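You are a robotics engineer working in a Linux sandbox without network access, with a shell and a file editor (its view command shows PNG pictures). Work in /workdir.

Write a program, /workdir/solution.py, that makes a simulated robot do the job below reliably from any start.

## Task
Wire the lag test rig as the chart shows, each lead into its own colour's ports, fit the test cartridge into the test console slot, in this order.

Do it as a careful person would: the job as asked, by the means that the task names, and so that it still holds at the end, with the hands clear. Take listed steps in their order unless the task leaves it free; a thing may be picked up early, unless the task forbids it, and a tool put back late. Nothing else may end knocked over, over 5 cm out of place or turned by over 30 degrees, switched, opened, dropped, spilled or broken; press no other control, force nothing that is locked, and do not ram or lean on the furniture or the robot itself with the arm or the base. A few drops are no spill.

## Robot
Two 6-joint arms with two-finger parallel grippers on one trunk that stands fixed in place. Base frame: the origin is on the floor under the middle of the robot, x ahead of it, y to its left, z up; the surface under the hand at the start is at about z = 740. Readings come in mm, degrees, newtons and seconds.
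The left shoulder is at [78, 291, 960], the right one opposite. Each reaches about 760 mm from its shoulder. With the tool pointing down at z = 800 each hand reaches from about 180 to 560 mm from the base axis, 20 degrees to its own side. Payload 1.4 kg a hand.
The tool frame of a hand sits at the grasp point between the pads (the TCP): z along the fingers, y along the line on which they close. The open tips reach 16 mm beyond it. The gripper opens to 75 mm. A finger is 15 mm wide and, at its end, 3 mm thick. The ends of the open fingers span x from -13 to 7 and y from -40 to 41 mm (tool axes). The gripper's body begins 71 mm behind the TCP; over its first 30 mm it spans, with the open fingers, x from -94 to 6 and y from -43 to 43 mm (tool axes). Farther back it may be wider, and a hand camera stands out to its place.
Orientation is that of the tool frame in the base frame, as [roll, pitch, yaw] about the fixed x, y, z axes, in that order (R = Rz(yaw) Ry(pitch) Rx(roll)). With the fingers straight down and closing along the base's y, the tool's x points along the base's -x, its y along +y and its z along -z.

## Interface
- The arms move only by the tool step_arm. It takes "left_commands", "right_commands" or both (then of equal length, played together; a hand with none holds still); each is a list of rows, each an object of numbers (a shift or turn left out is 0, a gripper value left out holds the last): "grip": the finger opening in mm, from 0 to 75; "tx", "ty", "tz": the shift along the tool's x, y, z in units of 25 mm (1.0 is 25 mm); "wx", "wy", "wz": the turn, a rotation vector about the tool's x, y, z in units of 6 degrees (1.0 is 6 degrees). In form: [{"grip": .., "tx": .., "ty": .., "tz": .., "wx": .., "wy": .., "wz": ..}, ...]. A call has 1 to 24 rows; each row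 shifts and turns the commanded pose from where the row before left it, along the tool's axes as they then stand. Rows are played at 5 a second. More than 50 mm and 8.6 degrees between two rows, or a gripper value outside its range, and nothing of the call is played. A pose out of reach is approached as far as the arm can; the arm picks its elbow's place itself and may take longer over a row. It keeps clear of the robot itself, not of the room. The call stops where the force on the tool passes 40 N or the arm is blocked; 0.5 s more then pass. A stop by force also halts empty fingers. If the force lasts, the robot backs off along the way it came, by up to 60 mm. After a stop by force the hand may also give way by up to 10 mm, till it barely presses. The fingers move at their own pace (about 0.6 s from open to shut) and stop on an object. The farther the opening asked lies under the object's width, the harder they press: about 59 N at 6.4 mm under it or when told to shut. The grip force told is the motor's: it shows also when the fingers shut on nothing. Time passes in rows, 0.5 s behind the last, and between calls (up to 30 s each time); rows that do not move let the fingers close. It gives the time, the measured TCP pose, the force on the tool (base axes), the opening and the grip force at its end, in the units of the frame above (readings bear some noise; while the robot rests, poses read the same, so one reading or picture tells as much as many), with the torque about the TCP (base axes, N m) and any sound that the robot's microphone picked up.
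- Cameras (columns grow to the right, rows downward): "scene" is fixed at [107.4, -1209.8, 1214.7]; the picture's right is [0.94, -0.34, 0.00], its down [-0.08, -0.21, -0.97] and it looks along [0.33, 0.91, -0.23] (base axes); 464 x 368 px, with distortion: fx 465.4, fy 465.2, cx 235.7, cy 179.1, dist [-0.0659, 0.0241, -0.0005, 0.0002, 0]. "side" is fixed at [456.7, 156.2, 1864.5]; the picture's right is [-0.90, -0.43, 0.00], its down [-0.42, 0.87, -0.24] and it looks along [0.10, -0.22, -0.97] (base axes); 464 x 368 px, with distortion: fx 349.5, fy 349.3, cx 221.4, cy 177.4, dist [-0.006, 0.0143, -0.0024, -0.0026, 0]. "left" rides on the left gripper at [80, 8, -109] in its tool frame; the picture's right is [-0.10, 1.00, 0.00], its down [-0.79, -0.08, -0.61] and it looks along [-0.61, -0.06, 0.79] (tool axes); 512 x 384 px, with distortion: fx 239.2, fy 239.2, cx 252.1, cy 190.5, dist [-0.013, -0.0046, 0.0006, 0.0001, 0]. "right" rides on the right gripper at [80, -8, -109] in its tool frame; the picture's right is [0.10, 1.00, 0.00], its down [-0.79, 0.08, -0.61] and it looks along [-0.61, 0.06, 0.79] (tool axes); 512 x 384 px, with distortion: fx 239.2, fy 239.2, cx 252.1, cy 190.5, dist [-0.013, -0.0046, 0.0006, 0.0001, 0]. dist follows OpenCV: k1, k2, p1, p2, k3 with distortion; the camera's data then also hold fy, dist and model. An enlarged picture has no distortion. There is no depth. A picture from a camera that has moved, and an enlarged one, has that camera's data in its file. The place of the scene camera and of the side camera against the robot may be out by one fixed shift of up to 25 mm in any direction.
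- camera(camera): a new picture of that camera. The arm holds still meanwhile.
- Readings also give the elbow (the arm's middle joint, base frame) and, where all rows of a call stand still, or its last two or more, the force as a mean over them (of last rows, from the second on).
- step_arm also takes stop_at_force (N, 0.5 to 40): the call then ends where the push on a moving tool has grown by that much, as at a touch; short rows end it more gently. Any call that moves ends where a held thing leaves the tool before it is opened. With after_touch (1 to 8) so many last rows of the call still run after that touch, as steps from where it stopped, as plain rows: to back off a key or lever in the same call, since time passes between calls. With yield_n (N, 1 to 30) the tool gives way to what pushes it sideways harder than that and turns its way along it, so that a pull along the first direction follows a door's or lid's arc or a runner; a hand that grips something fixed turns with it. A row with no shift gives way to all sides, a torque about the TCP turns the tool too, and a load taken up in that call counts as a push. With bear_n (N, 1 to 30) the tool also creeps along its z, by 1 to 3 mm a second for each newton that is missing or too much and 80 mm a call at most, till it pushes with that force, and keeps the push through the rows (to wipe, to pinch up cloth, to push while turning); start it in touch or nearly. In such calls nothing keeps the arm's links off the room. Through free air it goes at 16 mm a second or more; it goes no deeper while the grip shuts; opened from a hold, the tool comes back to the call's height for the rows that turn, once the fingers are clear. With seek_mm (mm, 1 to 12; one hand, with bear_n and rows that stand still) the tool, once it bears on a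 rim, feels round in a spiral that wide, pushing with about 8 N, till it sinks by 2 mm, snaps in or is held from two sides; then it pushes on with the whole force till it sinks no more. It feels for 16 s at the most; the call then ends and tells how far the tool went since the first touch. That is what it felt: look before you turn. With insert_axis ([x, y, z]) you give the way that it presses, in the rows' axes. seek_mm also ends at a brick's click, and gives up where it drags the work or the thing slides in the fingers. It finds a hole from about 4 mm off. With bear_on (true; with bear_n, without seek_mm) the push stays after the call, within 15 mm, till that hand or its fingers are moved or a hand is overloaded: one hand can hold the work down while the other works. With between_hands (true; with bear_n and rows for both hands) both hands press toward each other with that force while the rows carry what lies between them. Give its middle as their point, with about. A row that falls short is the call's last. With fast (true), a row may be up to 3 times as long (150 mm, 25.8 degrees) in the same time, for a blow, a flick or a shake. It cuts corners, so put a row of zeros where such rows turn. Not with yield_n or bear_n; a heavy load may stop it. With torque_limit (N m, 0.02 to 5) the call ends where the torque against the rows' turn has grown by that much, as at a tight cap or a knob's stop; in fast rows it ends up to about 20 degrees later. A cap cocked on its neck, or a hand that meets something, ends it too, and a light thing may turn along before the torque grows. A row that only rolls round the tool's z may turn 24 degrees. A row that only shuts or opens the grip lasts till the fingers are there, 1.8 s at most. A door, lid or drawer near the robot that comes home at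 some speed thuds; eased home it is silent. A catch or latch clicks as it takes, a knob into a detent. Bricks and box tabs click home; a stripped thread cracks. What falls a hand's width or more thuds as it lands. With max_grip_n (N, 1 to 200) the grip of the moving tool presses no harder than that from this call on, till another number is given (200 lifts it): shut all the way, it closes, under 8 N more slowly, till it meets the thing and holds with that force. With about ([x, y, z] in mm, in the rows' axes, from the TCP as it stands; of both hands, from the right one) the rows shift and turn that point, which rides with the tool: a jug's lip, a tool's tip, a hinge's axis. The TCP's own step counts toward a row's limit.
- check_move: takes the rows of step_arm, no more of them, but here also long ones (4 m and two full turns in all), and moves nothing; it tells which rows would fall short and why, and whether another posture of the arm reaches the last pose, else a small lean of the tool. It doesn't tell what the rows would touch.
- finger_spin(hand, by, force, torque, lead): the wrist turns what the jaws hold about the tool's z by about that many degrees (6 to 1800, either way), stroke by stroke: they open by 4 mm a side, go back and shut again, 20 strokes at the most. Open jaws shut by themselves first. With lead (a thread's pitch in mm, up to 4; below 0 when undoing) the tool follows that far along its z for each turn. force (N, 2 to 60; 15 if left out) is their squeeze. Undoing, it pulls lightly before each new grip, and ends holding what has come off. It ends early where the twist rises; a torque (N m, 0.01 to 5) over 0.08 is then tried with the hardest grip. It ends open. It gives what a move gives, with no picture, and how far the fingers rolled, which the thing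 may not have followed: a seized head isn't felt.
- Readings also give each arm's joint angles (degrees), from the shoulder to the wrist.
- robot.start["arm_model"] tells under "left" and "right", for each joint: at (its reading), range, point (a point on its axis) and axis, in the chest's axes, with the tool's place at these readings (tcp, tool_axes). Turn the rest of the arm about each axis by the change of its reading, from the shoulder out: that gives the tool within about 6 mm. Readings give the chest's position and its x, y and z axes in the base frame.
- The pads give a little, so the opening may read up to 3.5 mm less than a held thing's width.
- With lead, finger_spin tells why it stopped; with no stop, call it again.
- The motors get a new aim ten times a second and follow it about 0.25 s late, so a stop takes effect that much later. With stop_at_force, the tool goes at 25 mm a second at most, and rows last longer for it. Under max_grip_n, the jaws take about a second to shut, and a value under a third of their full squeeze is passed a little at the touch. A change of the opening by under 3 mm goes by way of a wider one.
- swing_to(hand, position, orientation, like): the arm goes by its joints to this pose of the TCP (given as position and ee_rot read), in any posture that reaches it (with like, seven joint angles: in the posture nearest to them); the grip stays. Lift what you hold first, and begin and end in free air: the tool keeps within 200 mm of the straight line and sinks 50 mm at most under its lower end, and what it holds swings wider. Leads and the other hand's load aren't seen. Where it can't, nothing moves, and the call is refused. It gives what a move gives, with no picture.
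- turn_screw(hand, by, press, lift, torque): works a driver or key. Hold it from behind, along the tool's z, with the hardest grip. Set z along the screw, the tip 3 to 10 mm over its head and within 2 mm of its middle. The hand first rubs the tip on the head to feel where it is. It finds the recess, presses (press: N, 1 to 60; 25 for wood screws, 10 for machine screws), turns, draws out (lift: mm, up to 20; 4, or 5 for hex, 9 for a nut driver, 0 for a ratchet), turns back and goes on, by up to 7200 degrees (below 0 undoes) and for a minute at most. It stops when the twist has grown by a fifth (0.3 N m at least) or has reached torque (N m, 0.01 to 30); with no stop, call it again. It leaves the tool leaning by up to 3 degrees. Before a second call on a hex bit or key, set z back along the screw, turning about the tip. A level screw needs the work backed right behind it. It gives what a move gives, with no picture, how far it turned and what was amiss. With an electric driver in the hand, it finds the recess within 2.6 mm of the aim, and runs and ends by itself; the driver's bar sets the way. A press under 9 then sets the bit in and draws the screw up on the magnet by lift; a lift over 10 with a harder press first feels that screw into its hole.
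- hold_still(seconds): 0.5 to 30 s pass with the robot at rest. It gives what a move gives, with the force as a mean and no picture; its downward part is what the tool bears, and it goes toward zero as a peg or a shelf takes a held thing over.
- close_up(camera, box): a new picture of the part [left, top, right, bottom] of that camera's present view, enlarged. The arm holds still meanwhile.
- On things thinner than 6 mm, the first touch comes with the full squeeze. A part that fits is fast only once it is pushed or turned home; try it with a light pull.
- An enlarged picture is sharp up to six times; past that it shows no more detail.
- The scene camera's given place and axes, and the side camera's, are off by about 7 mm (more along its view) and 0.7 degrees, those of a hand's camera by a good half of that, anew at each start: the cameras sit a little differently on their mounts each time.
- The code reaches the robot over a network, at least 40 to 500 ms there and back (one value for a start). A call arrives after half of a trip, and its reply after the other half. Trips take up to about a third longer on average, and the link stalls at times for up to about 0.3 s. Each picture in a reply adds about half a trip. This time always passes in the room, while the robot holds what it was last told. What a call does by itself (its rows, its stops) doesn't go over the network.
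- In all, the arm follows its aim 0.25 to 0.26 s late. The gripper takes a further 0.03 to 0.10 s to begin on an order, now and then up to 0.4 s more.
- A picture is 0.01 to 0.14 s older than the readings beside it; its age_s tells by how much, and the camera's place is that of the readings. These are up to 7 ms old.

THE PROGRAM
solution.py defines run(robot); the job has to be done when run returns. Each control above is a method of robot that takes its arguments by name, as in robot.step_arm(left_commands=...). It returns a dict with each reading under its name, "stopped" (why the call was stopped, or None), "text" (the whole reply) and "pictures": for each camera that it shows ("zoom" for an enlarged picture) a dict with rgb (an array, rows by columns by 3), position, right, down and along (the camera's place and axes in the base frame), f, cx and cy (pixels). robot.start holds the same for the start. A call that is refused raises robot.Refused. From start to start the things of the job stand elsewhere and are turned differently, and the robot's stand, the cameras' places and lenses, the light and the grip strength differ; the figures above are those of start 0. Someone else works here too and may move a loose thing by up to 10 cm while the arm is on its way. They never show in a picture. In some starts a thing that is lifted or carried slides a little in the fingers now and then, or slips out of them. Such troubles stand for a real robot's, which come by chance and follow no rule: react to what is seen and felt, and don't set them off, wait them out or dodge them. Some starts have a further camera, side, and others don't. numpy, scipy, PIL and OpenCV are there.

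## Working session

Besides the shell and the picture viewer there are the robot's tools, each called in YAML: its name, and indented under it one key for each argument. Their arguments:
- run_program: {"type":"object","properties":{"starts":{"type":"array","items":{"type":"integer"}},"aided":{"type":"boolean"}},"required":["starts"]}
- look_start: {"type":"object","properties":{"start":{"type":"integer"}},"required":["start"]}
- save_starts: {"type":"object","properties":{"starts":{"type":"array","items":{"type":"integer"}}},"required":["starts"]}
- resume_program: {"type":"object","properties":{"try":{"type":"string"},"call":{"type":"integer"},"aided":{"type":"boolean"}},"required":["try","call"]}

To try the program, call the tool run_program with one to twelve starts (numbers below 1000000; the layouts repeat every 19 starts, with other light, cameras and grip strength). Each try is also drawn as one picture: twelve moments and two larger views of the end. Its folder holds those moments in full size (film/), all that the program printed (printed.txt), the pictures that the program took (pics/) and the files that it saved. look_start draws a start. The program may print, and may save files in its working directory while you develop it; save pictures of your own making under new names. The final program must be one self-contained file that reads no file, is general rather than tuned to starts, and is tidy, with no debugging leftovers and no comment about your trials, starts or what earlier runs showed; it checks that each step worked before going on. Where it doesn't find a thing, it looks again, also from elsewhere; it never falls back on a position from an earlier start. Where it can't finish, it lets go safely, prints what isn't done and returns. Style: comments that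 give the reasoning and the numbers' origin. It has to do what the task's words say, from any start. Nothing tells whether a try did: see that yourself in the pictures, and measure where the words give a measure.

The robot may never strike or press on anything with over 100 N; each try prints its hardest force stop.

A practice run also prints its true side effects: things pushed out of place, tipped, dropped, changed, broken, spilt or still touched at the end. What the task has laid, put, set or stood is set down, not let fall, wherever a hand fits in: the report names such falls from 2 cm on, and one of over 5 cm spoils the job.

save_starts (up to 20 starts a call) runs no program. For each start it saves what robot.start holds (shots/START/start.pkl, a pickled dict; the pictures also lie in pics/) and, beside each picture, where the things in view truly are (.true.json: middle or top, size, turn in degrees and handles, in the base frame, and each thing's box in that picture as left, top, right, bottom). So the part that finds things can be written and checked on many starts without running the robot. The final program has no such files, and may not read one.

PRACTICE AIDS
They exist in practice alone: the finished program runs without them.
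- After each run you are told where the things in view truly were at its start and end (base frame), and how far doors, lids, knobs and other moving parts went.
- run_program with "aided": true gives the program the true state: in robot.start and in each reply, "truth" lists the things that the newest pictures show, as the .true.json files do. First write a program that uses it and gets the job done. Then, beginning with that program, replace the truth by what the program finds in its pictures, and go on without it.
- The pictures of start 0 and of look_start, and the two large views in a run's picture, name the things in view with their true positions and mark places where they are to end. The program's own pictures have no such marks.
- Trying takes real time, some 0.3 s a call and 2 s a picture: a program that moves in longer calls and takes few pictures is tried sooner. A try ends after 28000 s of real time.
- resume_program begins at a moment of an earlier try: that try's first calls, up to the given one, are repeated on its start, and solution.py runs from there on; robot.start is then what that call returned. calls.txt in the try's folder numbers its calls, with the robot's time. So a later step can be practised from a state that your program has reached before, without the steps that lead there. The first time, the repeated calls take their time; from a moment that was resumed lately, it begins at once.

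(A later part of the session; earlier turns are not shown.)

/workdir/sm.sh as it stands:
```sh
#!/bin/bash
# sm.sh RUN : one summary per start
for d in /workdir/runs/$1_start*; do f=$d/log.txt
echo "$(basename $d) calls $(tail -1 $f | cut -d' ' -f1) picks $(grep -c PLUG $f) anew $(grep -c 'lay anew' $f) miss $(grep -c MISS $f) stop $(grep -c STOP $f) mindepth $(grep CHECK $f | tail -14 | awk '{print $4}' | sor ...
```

run_program:
  starts: [54,57,60,61,62,65,69,73,74,77,78,94]

```text
start 54: the program ran to its end; ended at 1284 s after 760 calls; force stops 0; side effects: none; picture: runs/025_start54/film.png
truly, at the start (base frame, mm): yellow lead middle [341.0, 240.0, 743.0]; yellow plug middle [450.0, 276.0, 746.0], turned -83.0 degrees; yellow plug middle [455.0, 230.0, 746.0], turned -83.0 degrees; white lead middle [307.0, 316.0, 743.0]; white plug middle [414.0, 356.0, 746.0], turned -81.0 degrees; white plug middle [421.0, 310.0, 746.0], turned -81.0 degrees; green lead middle [256.0, 15.0, 743.0]; green plug middle [358.0, 67.0, 746.0], turned -74.0 degrees; green plug middle [371.0, 20.0, 746.0], turned -76.0 degrees; blue lead middle [330.0, 167.0, 743.0]; blue plug middle [443.0, 183.0, 746.0], turned -93.0 degrees; blue plug middle [441.0, 137.0, 746.0], turned -93.0 degrees; red lead middle [346.0, 71.0, 743.0]; red plug middle [459.0, 55.0, 746.0], turned -110.0 degrees; red plug middle [444.0, 12.0, 746.0], turned -110.0 degrees; black lead middle [281.0, -234.0, 743.0]
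truly, at the end (base frame, mm): yellow lead middle [392.0, 309.0, 757.0]; yellow plug middle [498.0, 388.0, 770.0], turned -90.0 degrees; yellow plug middle [498.0, 253.0, 770.0], turned -90.0 degrees; white lead middle [391.0, 292.0, 756.0]; white plug middle [498.0, 352.0, 770.0], turned -91.0 degrees; white plug middle [497.0, 219.0, 770.0], turned -90.0 degrees; green lead middle [399.0, 101.0, 765.0]; green plug middle [498.0, 169.0, 770.0], turned 91.0 degrees; green plug middle [498.0, 32.0, 770.0], turned 88.0 degrees; blue lead middle [390.0, 66.0, 757.0]; blue plug middle [497.0, 135.0, 770.0], turned -89.0 degrees; blue plug middle [498.0, -3.0, 770.0], turned -90.0 degrees; red lead middle [391.0, 30.0, 755.0]; red plug middle [498.0, 101.0, 770.0], turned -90.0 degrees; red plug middle [498.0, -37.0, 770.0], turned -90.0 degrees; black lead middle [465.0, -134.0, 782.0]
check: the black plug no longer shows where it lay
Not done: the black plug in port 11 from the left; the cartridge in its slot

start 57: the program ran to its end; ended at 1056 s after 579 calls; force stops 0; side effects: none; picture: runs/025_start57/film.png
truly, at the start (base frame, mm): yellow lead middle [377.0, 153.0, 743.0]; yellow plug middle [491.0, 167.0, 746.0], turned -95.0 degrees; yellow plug middle [487.0, 121.0, 746.0], turned -95.0 degrees; white lead middle [371.0, 224.0, 743.0]; white plug middle [483.0, 251.0, 746.0], turned -88.0 degrees; white plug middle [484.0, 205.0, 746.0], turned -88.0 degrees; green lead middle [341.0, -64.0, 743.0]; green plug middle [452.0, -37.0, 746.0], turned -88.0 degrees; green plug middle [453.0, -83.0, 746.0], turned -88.0 degrees; blue lead middle [329.0, 40.0, 743.0]; blue plug middle [443.0, 50.0, 746.0], turned -96.0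 degrees; blue plug middle [437.0, 5.0, 746.0], turned -96.0 degrees; red lead middle [289.0, -178.0, 743.0]; red plug middle [397.0, -139.0, 746.0], turned -82.0 degrees; red plug middle [403.0, -185.0, 746.0], turned -82.0 degrees; black lead middle [360.0, -364.0, 743.0]
truly, at the end (base frame, mm): yellow lead middle [442.0, 209.0, 757.0]; yellow plug middle [548.0, 288.0, 770.0], turned -90.0 degrees; yellow plug middle [548.0, 153.0, 770.0], turned -89.0 degrees; white lead middle [441.0, 191.0, 756.0]; white plug middle [548.0, 252.0, 770.0], turned -90.0 degrees; white plug middle [548.0, 119.0, 770.0], turned -90.0 degrees; green lead middle [441.0, -6.0, 756.0]; green plug middle [548.0, 69.0, 770.0], turned -89.0 degrees; green plug middle [548.0, -69.0, 770.0], turned -90.0 degrees; blue lead middle [443.0, -21.0, 755.0]; blue plug middle [548.0, 35.0, 770.0], turned -90.0 degrees; blue plug middle [548.0, -103.0, 770.0], turned -91.0 degrees; red lead middle [441.0, -67.0, 758.0]; red plug middle [548.0, 1.0, 770.0], turned -90.0 degrees; red plug middle [548.0, -137.0, 770.0], turned -90.0 degrees; black lead middle [439.0, -254.0, 757.0]
All leads are wired and the cartridge is fitted.

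start 60: the program ran to its end; ended at 1105 s after 701 calls; force stops 0; side effects: none; picture: runs/025_start60/film.png
truly, at the start (base frame, mm): yellow lead middle [322.0, 145.0, 743.0]; yellow plug middle [418.0, 207.0, 746.0], turned -69.0 degrees; yellow plug middle [435.0, 164.0, 746.0], turned -69.0 degrees; white lead middle [349.0, 359.0, 743.0]; white plug middle [455.0, 316.0, 746.0], turned -124.0 degrees; white plug middle [429.0, 278.0, 746.0], turned -124.0 degrees; green lead middle [350.0, -4.0, 744.0]; green plug middle [461.0, 12.0, 746.0], turned -89.0 degrees; green plug middle [463.0, -32.0, 746.0], turned -94.0 degrees; blue lead middle [398.0, 37.0, 743.0]; blue plug middle [496.0, 97.0, 746.0], turned -70.0 degrees; blue plug middle [511.0, 52.0, 746.0], turned -71.0 degrees; red lead middle [391.0, -86.0, 743.0]; red plug middle [503.0, -64.0, 746.0], turned -91.0 degrees; red plug middle [502.0, -110.0, 746.0], turned -91.0 degrees; black lead middle [386.0, -292.0, 743.0]
truly, at the end (base frame, mm): yellow lead middle [441.0, 263.0, 757.0]; yellow plug middle [548.0, 338.0, 770.0], turned -90.0 degrees; yellow plug middle [548.0, 203.0, 770.0], turned -89.0 degrees; white lead middle [442.0, 249.0, 756.0]; white plug middle [548.0, 302.0, 770.0], turned -90.0 degrees; white plug middle [548.0, 169.0, 770.0], turned -90.0 degrees; green lead middle [441.0, 39.0, 757.0]; green plug middle [548.0, 119.0, 770.0], turned -89.0 degrees; green plug middle [548.0, -19.0, 770.0], turned -89.0 degrees; blue lead middle [443.0, 20.0, 756.0]; blue plug middle [547.0, 85.0, 770.0], turned -90.0 degrees; blue plug middle [548.0, -53.0, 770.0], turned -91.0 degrees; red lead middle [440.0, -17.0, 758.0]; red plug middle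 [548.0, 51.0, 770.0], turned -89.0 degrees; red plug middle [548.0, -87.0, 770.0], turned -89.0 degrees; black lead middle [439.0, -204.0, 756.0]
All leads are wired and the cartridge is fitted.

start 61: the program ran to its end; ended at 895 s after 574 calls; force stops 0; side effects: none; picture: runs/025_start61/film.png
truly, at the start (base frame, mm): yellow lead middle [345.0, 174.0, 743.0]; yellow plug middle [454.0, 208.0, 746.0], turned -85.0 degrees; yellow plug middle [458.0, 162.0, 746.0], turned -85.0 degrees; white lead middle [364.0, 293.0, 743.0]; white plug middle [480.0, 304.0, 746.0], turned -102.0 degrees; white plug middle [471.0, 259.0, 746.0], turned -102.0 degrees; green lead middle [355.0, -45.0, 744.0]; green plug middle [465.0, 8.0, 746.0], turned -69.0 degrees; green plug middle [463.0, -45.0, 746.0], turned -75.0 degrees; blue lead middle [367.0, 60.0, 743.0]; blue plug middle [464.0, 120.0, 746.0], turned -69.0 degrees; blue plug middle [480.0, 77.0, 746.0], turned -69.0 degrees; red lead middle [303.0, -114.0, 743.0]; red plug middle [396.0, -47.0, 746.0], turned -71.0 degrees; red plug middle [419.0, -99.0, 746.0], turned -69.0 degrees; black lead middle [403.0, -374.0, 743.0]
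truly, at the end (base frame, mm): yellow lead middle [442.0, 263.0, 757.0]; yellow plug middle [548.0, 338.0, 770.0], turned -90.0 degrees; yellow plug middle [548.0, 203.0, 770.0], turned -89.0 degrees; white lead middle [442.0, 246.0, 755.0]; white plug middle [548.0, 302.0, 770.0], turned -91.0 degrees; white plug middle [548.0, 169.0, 770.0], turned -90.0 degrees; green lead middle [441.0, 43.0, 757.0]; green plug middle [548.0, 119.0, 770.0], turned -89.0 degrees; green plug middle [548.0, -19.0, 770.0], turned -90.0 degrees; blue lead middle [442.0, 26.0, 755.0]; blue plug middle [548.0, 85.0, 770.0], turned -90.0 degrees; blue plug middle [548.0, -53.0, 770.0], turned -90.0 degrees; red lead middle [441.0, -16.0, 757.0]; red plug middle [548.0, 51.0, 770.0], turned -90.0 degrees; red plug middle [548.0, -87.0, 770.0], turned -90.0 degrees; black lead middle [439.0, -197.0, 756.0]
All leads are wired and the cartridge is fitted.

start 62: the program ran to its end; ended at 1122 s after 703 calls; force stops 0; side effects: none; picture: runs/025_start62/film.png
truly, at the start (base frame, mm): yellow lead middle [334.0, 267.0, 743.0]; yellow plug middle [448.0, 274.0, 746.0], turned -98.0 degrees; yellow plug middle [441.0, 228.0, 746.0], turned -98.0 degrees; white lead middle [371.0, 330.0, 745.0]; white plug middle [440.0, 425.0, 746.0], turned -65.0 degrees; white plug middle [459.0, 383.0, 746.0], turned -65.0 degrees; green lead middle [331.0, 36.0, 744.0]; green plug middle [430.0, 83.0, 746.0], turned -79.0 degrees; green plug middle [448.0, 45.0, 746.0], turned -77.0 degrees; blue lead middle [324.0, 176.0, 743.0]; blue plug middle [439.0, 172.0, 746.0], turned -104.0 degrees; blue plug middle [428.0, 127.0, 746.0], turned -104.0 degrees; red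 lead middle [350.0, 22.0, 745.0]; red plug middle [460.0, -10.0, 746.0], turned -115.0 degrees; red plug middle [442.0, -46.0, 746.0], turned -118.0 degrees; black lead middle [350.0, -284.0, 743.0]
truly, at the end (base frame, mm): yellow lead middle [393.0, 306.0, 757.0]; yellow plug middle [498.0, 388.0, 770.0], turned -89.0 degrees; yellow plug middle [498.0, 253.0, 770.0], turned -90.0 degrees; white lead middle [391.0, 288.0, 754.0]; white plug middle [498.0, 352.0, 770.0], turned -91.0 degrees; white plug middle [498.0, 219.0, 770.0], turned -90.0 degrees; green lead middle [392.0, 89.0, 755.0]; green plug middle [498.0, 168.0, 770.0], turned -89.0 degrees; green plug middle [498.0, 31.0, 770.0], turned -90.0 degrees; blue lead middle [391.0, 76.0, 758.0]; blue plug middle [498.0, 135.0, 770.0], turned -90.0 degrees; blue plug middle [498.0, -3.0, 770.0], turned -91.0 degrees; red lead middle [392.0, 23.0, 755.0]; red plug middle [498.0, 101.0, 770.0], turned -89.0 degrees; red plug middle [498.0, -37.0, 770.0], turned -90.0 degrees; black lead middle [390.0, -170.0, 755.0]
next_plug: the pin does not find its hole
All leads are wired and the cartridge is fitted.

start 65: the program ran to its end; ended at 1032 s after 670 calls; force stops 0; side effects: none; picture: runs/025_start65/film.png
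truly, at the start (base frame, mm): yellow lead middle [370.0, 193.0, 743.0]; yellow plug middle [481.0, 219.0, 746.0], turned -88.0 degrees; yellow plug middle [482.0, 173.0, 746.0], turned -88.0 degrees; white lead middle [339.0, 310.0, 743.0]; white plug middle [447.0, 355.0, 746.0], turned -91.0 degrees; white plug middle [446.0, 309.0, 746.0], turned -91.0 degrees; green lead middle [330.0, 32.0, 743.0]; green plug middle [443.0, 19.0, 746.0], turned -108.0 degrees; green plug middle [429.0, -25.0, 746.0], turned -108.0 degrees; blue lead middle [384.0, 120.0, 743.0]; blue plug middle [497.0, 135.0, 746.0], turned -94.0 degrees; blue plug middle [494.0, 89.0, 746.0], turned -94.0 degrees; red lead middle [393.0, -138.0, 743.0]; red plug middle [479.0, -68.0, 746.0], turned -69.0 degrees; red plug middle [511.0, -116.0, 746.0], turned -66.0 degrees; black lead middle [399.0, -250.0, 743.0]
truly, at the end (base frame, mm): yellow lead middle [443.0, 256.0, 755.0]; yellow plug middle [548.0, 338.0, 770.0], turned -90.0 degrees; yellow plug middle [548.0, 203.0, 770.0], turned -90.0 degrees; white lead middle [441.0, 239.0, 756.0]; white plug middle [548.0, 302.0, 770.0], turned -91.0 degrees; white plug middle [548.0, 169.0, 770.0], turned -90.0 degrees; green lead middle [442.0, 40.0, 756.0]; green plug middle [548.0, 119.0, 770.0], turned -89.0 degrees; green plug middle [548.0, -19.0, 770.0], turned -90.0 degrees; blue lead middle [441.0, 21.0, 757.0]; blue plug middle [547.0, 85.0, 770.0], turned -89.0 degrees; blue plug middle [548.0, -53.0, 770.0], turned -90.0 degrees; red lead middle [441.0, -20.0, 756.0]; red plug middle [548.0, 51.0, 770.0], turned -89.0 degrees; red plug middle [548.0, -87.0, 770.0], turned -90.0 degrees; black lead middle [440.0, -216.0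, 760.0]
fit: left arm: the robot holds the hand off
All leads are wired and the cartridge is fitted.

start 69: the program ran to its end; ended at 1342 s after 840 calls; force stops 0; side effects: none; picture: runs/025_start69/film.png
truly, at the start (base frame, mm): yellow lead middle [268.0, 214.0, 743.0]; yellow plug middle [377.0, 250.0, 746.0], turned -83.0 degrees; yellow plug middle [382.0, 205.0, 746.0], turned -83.0 degrees; white lead middle [259.0, 296.0, 743.0]; white plug middle [362.0, 347.0, 746.0], turned -75.0 degrees; white plug middle [373.0, 302.0, 746.0], turned -75.0 degrees; green lead middle [268.0, 95.0, 743.0]; green plug middle [381.0, 79.0, 746.0], turned -110.0 degrees; green plug middle [365.0, 35.0, 746.0], turned -110.0 degrees; blue lead middle [348.0, 143.0, 743.0]; blue plug middle [462.0, 140.0, 746.0], turned -103.0 degrees; blue plug middle [452.0, 95.0, 746.0], turned -103.0 degrees; red lead middle [284.0, -9.0, 743.0]; red plug middle [397.0, -28.0, 746.0], turned -111.0 degrees; red plug middle [380.0, -71.0, 746.0], turned -111.0 degrees; black lead middle [357.0, -341.0, 743.0]
truly, at the end (base frame, mm): yellow lead middle [390.0, 323.0, 757.0]; yellow plug middle [498.0, 388.0, 770.0], turned -90.0 degrees; yellow plug middle [498.0, 253.0, 770.0], turned -90.0 degrees; white lead middle [391.0, 282.0, 753.0]; white plug middle [498.0, 352.0, 770.0], turned -91.0 degrees; white plug middle [498.0, 219.0, 770.0], turned -90.0 degrees; green lead middle [392.0, 89.0, 757.0]; green plug middle [498.0, 169.0, 770.0], turned -90.0 degrees; green plug middle [498.0, 31.0, 770.0], turned -90.0 degrees; blue lead middle [391.0, 72.0, 756.0]; blue plug middle [498.0, 135.0, 770.0], turned -89.0 degrees; blue plug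 middle [498.0, -3.0, 770.0], turned -91.0 degrees; red lead middle [390.0, 33.0, 759.0]; red plug middle [498.0, 101.0, 770.0], turned -90.0 degrees; red plug middle [498.0, -37.0, 770.0], turned -89.0 degrees; black lead middle [389.0, -154.0, 756.0]
next_plug: no loose white plug is to be seen
next_plug: no loose white plug is to be seen
next_plug: no loose white plug is to be seen
All leads are wired and the cartridge is fitted.

start 73: the program ran to its end; ended at 1278 s after 725 calls; force stops 0; side effects: none; picture: runs/025_start73/film.png
truly, at the start (base frame, mm): yellow lead middle [341.0, 240.0, 743.0]; yellow plug middle [450.0, 276.0, 746.0], turned -83.0 degrees; yellow plug middle [455.0, 230.0, 746.0], turned -83.0 degrees; white lead middle [307.0, 316.0, 743.0]; white plug middle [414.0, 356.0, 746.0], turned -81.0 degrees; white plug middle [421.0, 310.0, 746.0], turned -81.0 degrees; green lead middle [256.0, 15.0, 743.0]; green plug middle [358.0, 67.0, 746.0], turned -74.0 degrees; green plug middle [371.0, 20.0, 746.0], turned -76.0 degrees; blue lead middle [330.0, 167.0, 743.0]; blue plug middle [443.0, 183.0, 746.0], turned -93.0 degrees; blue plug middle [441.0, 137.0, 746.0], turned -93.0 degrees; red lead middle [346.0, 71.0, 743.0]; red plug middle [459.0, 55.0, 746.0], turned -110.0 degrees; red plug middle [444.0, 12.0, 746.0], turned -110.0 degrees; black lead middle [281.0, -234.0, 743.0]
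truly, at the end (base frame, mm): yellow lead middle [391.0, 311.0, 757.0]; yellow plug middle [498.0, 388.0, 770.0], turned -90.0 degrees; yellow plug middle [498.0, 253.0, 770.0], turned -89.0 degrees; white lead middle [392.0, 293.0, 757.0]; white plug middle [498.0, 352.0, 770.0], turned -91.0 degrees; white plug middle [498.0, 219.0, 770.0], turned -90.0 degrees; green lead middle [399.0, 101.0, 765.0]; green plug middle [498.0, 169.0, 770.0], turned 91.0 degrees; green plug middle [498.0, 31.0, 770.0], turned 91.0 degrees; blue lead middle [391.0, 65.0, 756.0]; blue plug middle [498.0, 135.0, 770.0], turned -90.0 degrees; blue plug middle [498.0, -3.0, 770.0], turned -91.0 degrees; red lead middle [391.0, 33.0, 756.0]; red plug middle [498.0, 101.0, 770.0], turned -90.0 degrees; red plug middle [498.0, -37.0, 770.0], turned -90.0 degrees; black lead middle [390.0, -168.0, 757.0]
next_plug: left arm: stopped in row 5 (left hand): the arm was blocked; the commanded pose is now the measured one
next_plug: the white plug no longer shows where it lay
next_plug: the fingers have shut beside the green lead, or on more than it
All leads are wired and the cartridge is fitted.

start 74: the program ran to its end; ended at 976 s after 637 calls; force stops 0; side effects: none; picture: runs/025_start74/film.png
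truly, at the start (base frame, mm): yellow lead middle [272.0, 215.0, 743.0]; yellow plug middle [387.0, 215.0, 746.0], turned -102.0 degrees; yellow plug middle [377.0, 170.0, 746.0], turned -102.0 degrees; white lead middle [306.0, 324.0, 743.0]; white plug middle [418.0, 301.0, 746.0], turned -113.0 degrees; white plug middle [400.0, 259.0, 746.0], turned -113.0 degrees; green lead middle [332.0, -66.0, 743.0]; green plug middle [416.0, 12.0, 746.0], turned -58.0 degrees; green plug middle [440.0, -28.0, 746.0], turned -60.0 degrees; blue lead middle [273.0, 41.0, 743.0]; blue plug middle [364.0, 109.0, 746.0], turned -65.0 degrees; blue plug middle [384.0, 68.0, 746.0], turned -65.0 degrees; red lead middle [278.0, -122.0, 744.0]; red plug middle [369.0, -53.0, 746.0], turned -60.0 degrees; red plug middle [388.0, -93.0, 746.0], turned -65.0 degrees; black lead middle [329.0, -196.0, 747.0]
truly, at the end (base frame, mm): yellow lead middle [391.0, 264.0, 757.0]; yellow plug middle [498.0, 338.0, 770.0], turned -89.0 degrees; yellow plug middle [498.0, 203.0, 770.0], turned -89.0 degrees; white lead middle [392.0, 248.0, 755.0]; white plug middle [498.0, 302.0, 770.0], turned -90.0 degrees; white plug middle [498.0, 169.0, 770.0], turned -90.0 degrees; green lead middle [392.0, 40.0, 755.0]; green plug middle [498.0, 119.0, 770.0], turned -89.0 degrees; green plug middle [498.0, -19.0, 770.0], turned -90.0 degrees; blue lead middle [391.0, 26.0, 758.0]; blue plug middle [498.0, 85.0, 770.0], turned -89.0 degrees; blue plug middle [498.0, -53.0, 770.0], turned -90.0 degrees; red lead middle [391.0, -28.0, 756.0]; red plug middle [497.0, 51.0, 770.0], turned -89.0 degrees; red plug middle [498.0, -87.0, 770.0], turned -90.0 degrees; black lead middle [398.0, -228.0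, 764.0]
All leads are wired and the cartridge is fitted.

start 77: the program ran to its end; ended at 1032 s after 598 calls; force stops 0; side effects: none; picture: runs/025_start77/film.png
truly, at the start (base frame, mm): yellow lead middle [363.0, 225.0, 743.0]; yellow plug middle [478.0, 224.0, 746.0], turned -102.0 degrees; yellow plug middle [468.0, 179.0, 746.0], turned -102.0 degrees; white lead middle [385.0, 330.0, 743.0]; white plug middle [482.0, 387.0, 746.0], turned -70.0 degrees; white plug middle [498.0, 344.0, 746.0], turned -70.0 degrees; green lead middle [308.0, 5.0, 745.0]; green plug middle [421.0, 25.0, 746.0], turned -84.0 degrees; green plug middle [418.0, -16.0, 746.0], turned -95.0 degrees; blue lead middle [390.0, 22.0, 744.0]; blue plug middle [488.0, 79.0, 746.0], turned -72.0 degrees; blue plug middle [505.0, 36.0, 746.0], turned -73.0 degrees; red lead middle [272.0, -57.0, 743.0]; red plug middle [384.0, -74.0, 746.0], turned -107.0 degrees; red plug middle [371.0, -115.0, 746.0], turned -110.0 degrees; black lead middle [252.0, -216.0, 743.0]
truly, at the end (base frame, mm): yellow lead middle [441.0, 269.0, 756.0]; yellow plug middle [548.0, 338.0, 770.0], turned -90.0 degrees; yellow plug middle [548.0, 203.0, 770.0], turned -90.0 degrees; white lead middle [444.0, 253.0, 754.0]; white plug middle [548.0, 302.0, 770.0], turned -90.0 degrees; white plug middle [548.0, 169.0, 770.0], turned -90.0 degrees; green lead middle [441.0, 51.0, 757.0]; green plug middle [548.0, 119.0, 770.0], turned -90.0 degrees; green plug middle [548.0, -19.0, 770.0], turned -90.0 degrees; blue lead middle [441.0, 13.0, 755.0]; blue plug middle [548.0, 85.0, 770.0], turned -89.0 degrees; blue plug middle [548.0, -53.0, 770.0], turned -91.0 degrees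; red lead middle [441.0, -15.0, 758.0]; red plug middle [548.0, 51.0, 770.0], turned -90.0 degrees; red plug middle [548.0, -87.0, 770.0], turned -91.0 degrees; black lead middle [439.0, -203.0, 757.0]
All leads are wired and the cartridge is fitted.

start 78: the program ran to its end; ended at 1191 s after 770 calls; force stops 0; side effects: none; picture: runs/025_start78/film.png
truly, at the start (base frame, mm): yellow lead middle [367.0, 194.0, 743.0]; yellow plug middle [479.0, 217.0, 746.0], turned -90.0 degrees; yellow plug middle [479.0, 171.0, 746.0], turned -90.0 degrees; white lead middle [403.0, 440.0, 738.0]; white plug middle [508.0, 393.0, 746.0], turned -126.0 degrees; white plug middle [480.0, 356.0, 746.0], turned -127.0 degrees; green lead middle [329.0, 43.0, 743.0]; green plug middle [443.0, 33.0, 746.0], turned -106.0 degrees; green plug middle [430.0, -11.0, 746.0], turned -106.0 degrees; blue lead middle [305.0, 133.0, 743.0]; blue plug middle [419.0, 130.0, 746.0], turned -103.0 degrees; blue plug middle [409.0, 85.0, 746.0], turned -103.0 degrees; red lead middle [357.0, -122.0, 744.0]; red plug middle [454.0, -65.0, 746.0], turned -71.0 degrees; red plug middle [469.0, -108.0, 746.0], turned -71.0 degrees; black lead middle [411.0, -368.0, 743.0]
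truly, at the end (base frame, mm): yellow lead middle [443.0, 258.0, 756.0]; yellow plug middle [547.0, 338.0, 770.0], turned -90.0 degrees; yellow plug middle [547.0, 203.0, 770.0], turned -89.0 degrees; white lead middle [440.0, 240.0, 756.0]; white plug middle [548.0, 302.0, 770.0], turned -90.0 degrees; white plug middle [548.0, 169.0, 770.0], turned -90.0 degrees; green lead middle [442.0, 42.0, 755.0]; green plug middle [548.0, 119.0, 770.0], turned -89.0 degrees; green plug middle [548.0, -19.0, 770.0], turned -90.0 degrees; blue lead middle [442.0, 28.0, 758.0]; blue plug middle [548.0, 85.0, 770.0], turned -90.0 degrees; blue plug middle [548.0, -53.0, 770.0], turned -90.0 degrees; red lead middle [466.0, -62.0, 762.0]; red plug middle [548.0, 51.0, 770.0], turned -90.0 degrees; red plug middle [548.0, -88.0, 770.0], turned -89.0 degrees; black lead middle [440.0, -208.0, 754.0]
All leads are wired and the cartridge is fitted.

start 94: the program ran to its end; ended at 1131 s after 726 calls; force stops 0; side effects: none; picture: runs/025_start94/film.png
truly, at the start (base frame, mm): yellow lead middle [394.0, 154.0, 743.0]; yellow plug middle [500.0, 197.0, 746.0], turned -79.0 degrees; yellow plug middle [508.0, 152.0, 746.0], turned -79.0 degrees; white lead middle [383.0, 333.0, 743.0]; white plug middle [500.0, 323.0, 746.0], turned -124.0 degrees; white plug middle [474.0, 286.0, 746.0], turned -124.0 degrees; green lead middle [357.0, -3.0, 744.0]; green plug middle [466.0, 8.0, 746.0], turned -97.0 degrees; green plug middle [472.0, -34.0, 746.0], turned -96.0 degrees; blue lead middle [361.0, 52.0, 744.0]; blue plug middle [474.0, 100.0, 746.0], turned -75.0 degrees; blue plug middle [463.0, 62.0, 746.0], turned -66.0 degrees; red lead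 middle [314.0, -128.0, 743.0]; red plug middle [415.0, -75.0, 746.0], turned -74.0 degrees; red plug middle [428.0, -119.0, 746.0], turned -74.0 degrees; black lead middle [387.0, -323.0, 743.0]
truly, at the end (base frame, mm): yellow lead middle [453.0, 262.0, 759.0]; yellow plug middle [548.0, 203.0, 770.0], turned -89.0 degrees; yellow plug middle [548.0, 338.0, 770.0], turned -90.0 degrees; white lead middle [442.0, 222.0, 756.0]; white plug middle [548.0, 302.0, 770.0], turned -90.0 degrees; white plug middle [548.0, 169.0, 770.0], turned -90.0 degrees; green lead middle [441.0, 53.0, 755.0]; green plug middle [548.0, 119.0, 770.0], turned -90.0 degrees; green plug middle [548.0, -19.0, 770.0], turned -90.0 degrees; blue lead middle [440.0, 16.0, 756.0]; blue plug middle [548.0, 85.0, 770.0], turned -90.0 degrees; blue plug middle [547.0, -53.0, 770.0], turned -90.0 degrees; red lead middle [441.0, -17.0, 756.0]; red plug middle [548.0, 51.0, 770.0], turned -89.0 degrees; red plug middle [548.0, -87.0, 770.0], turned -90.0 degrees; black lead middle [442.0, -221.0, 755.0]
next_plug: the fingers have shut beside the green lead, or on more than it
next_plug: the fingers have shut beside the purple lead, or on more than it
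All leads are wired and the cartridge is fitted.
```

```bash
cd /workdir && ./sm.sh 025; grep -nE "ORDER|PORT|PLUG|FAILED|MISS|lay anew|CHECK|MAKE WAY|STOP|SOUND|aside" runs/025_start54/log.txt | cut -c1-170 | tail -80
```

```text
025_start54 calls [760] picks 22 anew 2 miss 0 stop 0 mindepth 11.06 | [594] check black plug GONE 
025_start57 calls [579] picks 15 anew 1 miss 0 stop 0 mindepth 13.28 | 
025_start60 calls [701] picks 20 anew 6 miss 2 stop 0 mindepth 13.0 | 
025_start61 calls [574] picks 16 anew 2 miss 0 stop 0 mindepth 13.14 | 
025_start62 calls [703] picks 19 anew 4 miss 7 stop 0 mindepth 13.35 | [479] pin does not find its hole 
025_start65 calls [670] picks 18 anew 4 miss 2 stop 1 mindepth 12.95 | [653] fit left arm: robot holds hand off 
025_start69 calls [840] picks 20 anew 6 miss 3 stop 0 mindepth 13.36 | [251] no loose white plug is to be seen [288] no loose white plug is to be seen [690] no loose white plug is to be seen 
025_start73 calls [725] picks 22 anew 4 miss 1 stop 1 mindepth 11.96 | [141] left arm: stopped in row 5 (left hand): arm  [439] white plug GONE [498] shut beside green lead 
025_start74 calls [637] picks 19 anew 5 miss 1 stop 0 mindepth 12.92 | 
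025_start77 calls [598] picks 16 anew 2 miss 2 stop 0 mindepth 13.39 | 
025_start78 calls [770] picks 23 anew 9 miss 0 stop 0 mindepth 13.09 | 
025_start94 calls [726] picks 22 anew 6 miss 0 stop 0 mindepth 13.08 | [333] shut beside green lead [608] shut beside purple lead 
652:[477] PLUG green left [-149.11 -329.29    8.37] [20.67  0.52] cost 1.91 False 100 21.0 None
663:[491] lay anew [-150.   -441.29    5.8 ] 10.34
673:[505] PORT 4
674:[505] PLUG green left [-147.89 -446.01    8.01] [-0.94 -1.43] cost 0.02 True 29 19.6 None
694:[528] SOUND heard snap
702:[538] PORT 7
703:[538] PLUG green left [-152.41 -418.61   10.66] [-112.07  -10.35] cost 0.11 True 40 19.6 None
732:[572] CHECK 7 8.23
733:[572] PLUG green left [ -22.77 -357.     29.5 ] [0.05 0.  ] cost 0.0 True 31 19.6 None
742:[581] SOUND heard snap
749:[591] CHECK 10 11.23
751:[591] CHECK 11 13.83
753:[591] CHECK 12 14.72
755:[591] CHECK 13 14.45
756:[591] PLUG black right [ -20.5 -487.    29.5] [0.05 0.  ] cost 0.0 True 31 19.6 None
758:[594] FAILED check the black plug no longer shows where it lay
764:[603] CHECK 7 14.38
766:[603] CHECK 8 13.4
768:[603] CHECK 9 13.53
774:[610] CHECK 4 13.82
776:[610] CHECK 5 12.51
778:[610] CHECK 6 13.94
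784:[616] CHECK 0 13.91
786:[616] CHECK 1 13.58
788:[616] CHECK 2 14.2
790:[616] CHECK 3 12.55
793:[620] aside [-272.   16.    0.] [100.    70.16]
794:[620] aside [-264.  -16.    0.] [100.    70.16  49.36]
795:[620] ORDER ('yellow', 'purple', 'black', 'red', 'blue', 'white', 'green') [0, 0, 0, 0, 0, 0, 0]
801:[627] CHECK 10 11.15
803:[627] CHECK 11 11.44
805:[627] CHECK 12 14.56
807:[627] CHECK 13 14.06
808:[627] PLUG black right [ -20.5 -487.    29.5] [0.05 0.  ] cost 0.0 True 31 19.6 None
826:[649] CHECK 7 14.06
828:[649] CHECK 8 13.88
830:[649] CHECK 9 12.65
836:[656] CHECK 4 13.88
838:[656] CHECK 5 12.82
840:[656] CHECK 6 13.91
846:[662] CHECK 0 13.97
848:[662] CHECK 1 13.66
850:[662] CHECK 2 14.38
852:[662] CHECK 3 12.9
855:[666] aside [-270.   24.    0.] [100.    70.28]
856:[666] aside [-264.  -16.    0.] [100.    70.28  49.36]
857:[666] ORDER ('yellow', 'purple', 'black', 'red', 'blue', 'white', 'green') [0, 0, 0, 0, 0, 0, 0]
863:[673] CHECK 10 10.9
865:[673] CHECK 11 13.71
867:[673] CHECK 12 14.56
869:[673] CHECK 13 14.34
870:[673] PLUG black right [ -20.5 -487.    29.5] [0.05 0.  ] cost 0.0 True 31 19.6 None
891:[697] CHECK 7 13.97
893:[697] CHECK 8 13.8
895:[697] CHECK 9 13.94
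901:[704] CHECK 4 13.99
903:[704] CHECK 5 12.67
905:[704] CHECK 6 14.12
911:[710] CHECK 0 13.79
913:[710] CHECK 1 13.63
915:[710] CHECK 2 13.86
917:[710] CHECK 3 12.72
920:[714] aside [-272.   26.    0.] [100.    70.36]
921:[714] aside [-264.  -16.    0.] [100.    70.36  49.36]
922:[714] ORDER ('yellow', 'purple', 'black', 'red', 'blue', 'white', 'green') [0, 0, 0, 0, 0, 0, 0]
928:[721] CHECK 10 11.06
930:[721] CHECK 11 12.97
932:[721] CHECK 12 14.56
934:[721] CHECK 13 14.28
935:[721] PLUG black right [ -20.5 -487.    29.5] [0.05 0.  ] cost 0.0 True 31 19.6 None
958:[746] CHECK 7 13.94
960:[746] CHECK 8 13.35
962:[746] CHECK 9 13.19
968:[753] CHECK 4 13.77
970:[753] CHECK 5 12.71
972:[753] CHECK 6 14.15
978:[759] CHECK 0 13.55
980:[759] CHECK 1 13.33
982:[759] CHECK 2 14.15
984:[759] CHECK 3 12.62
```

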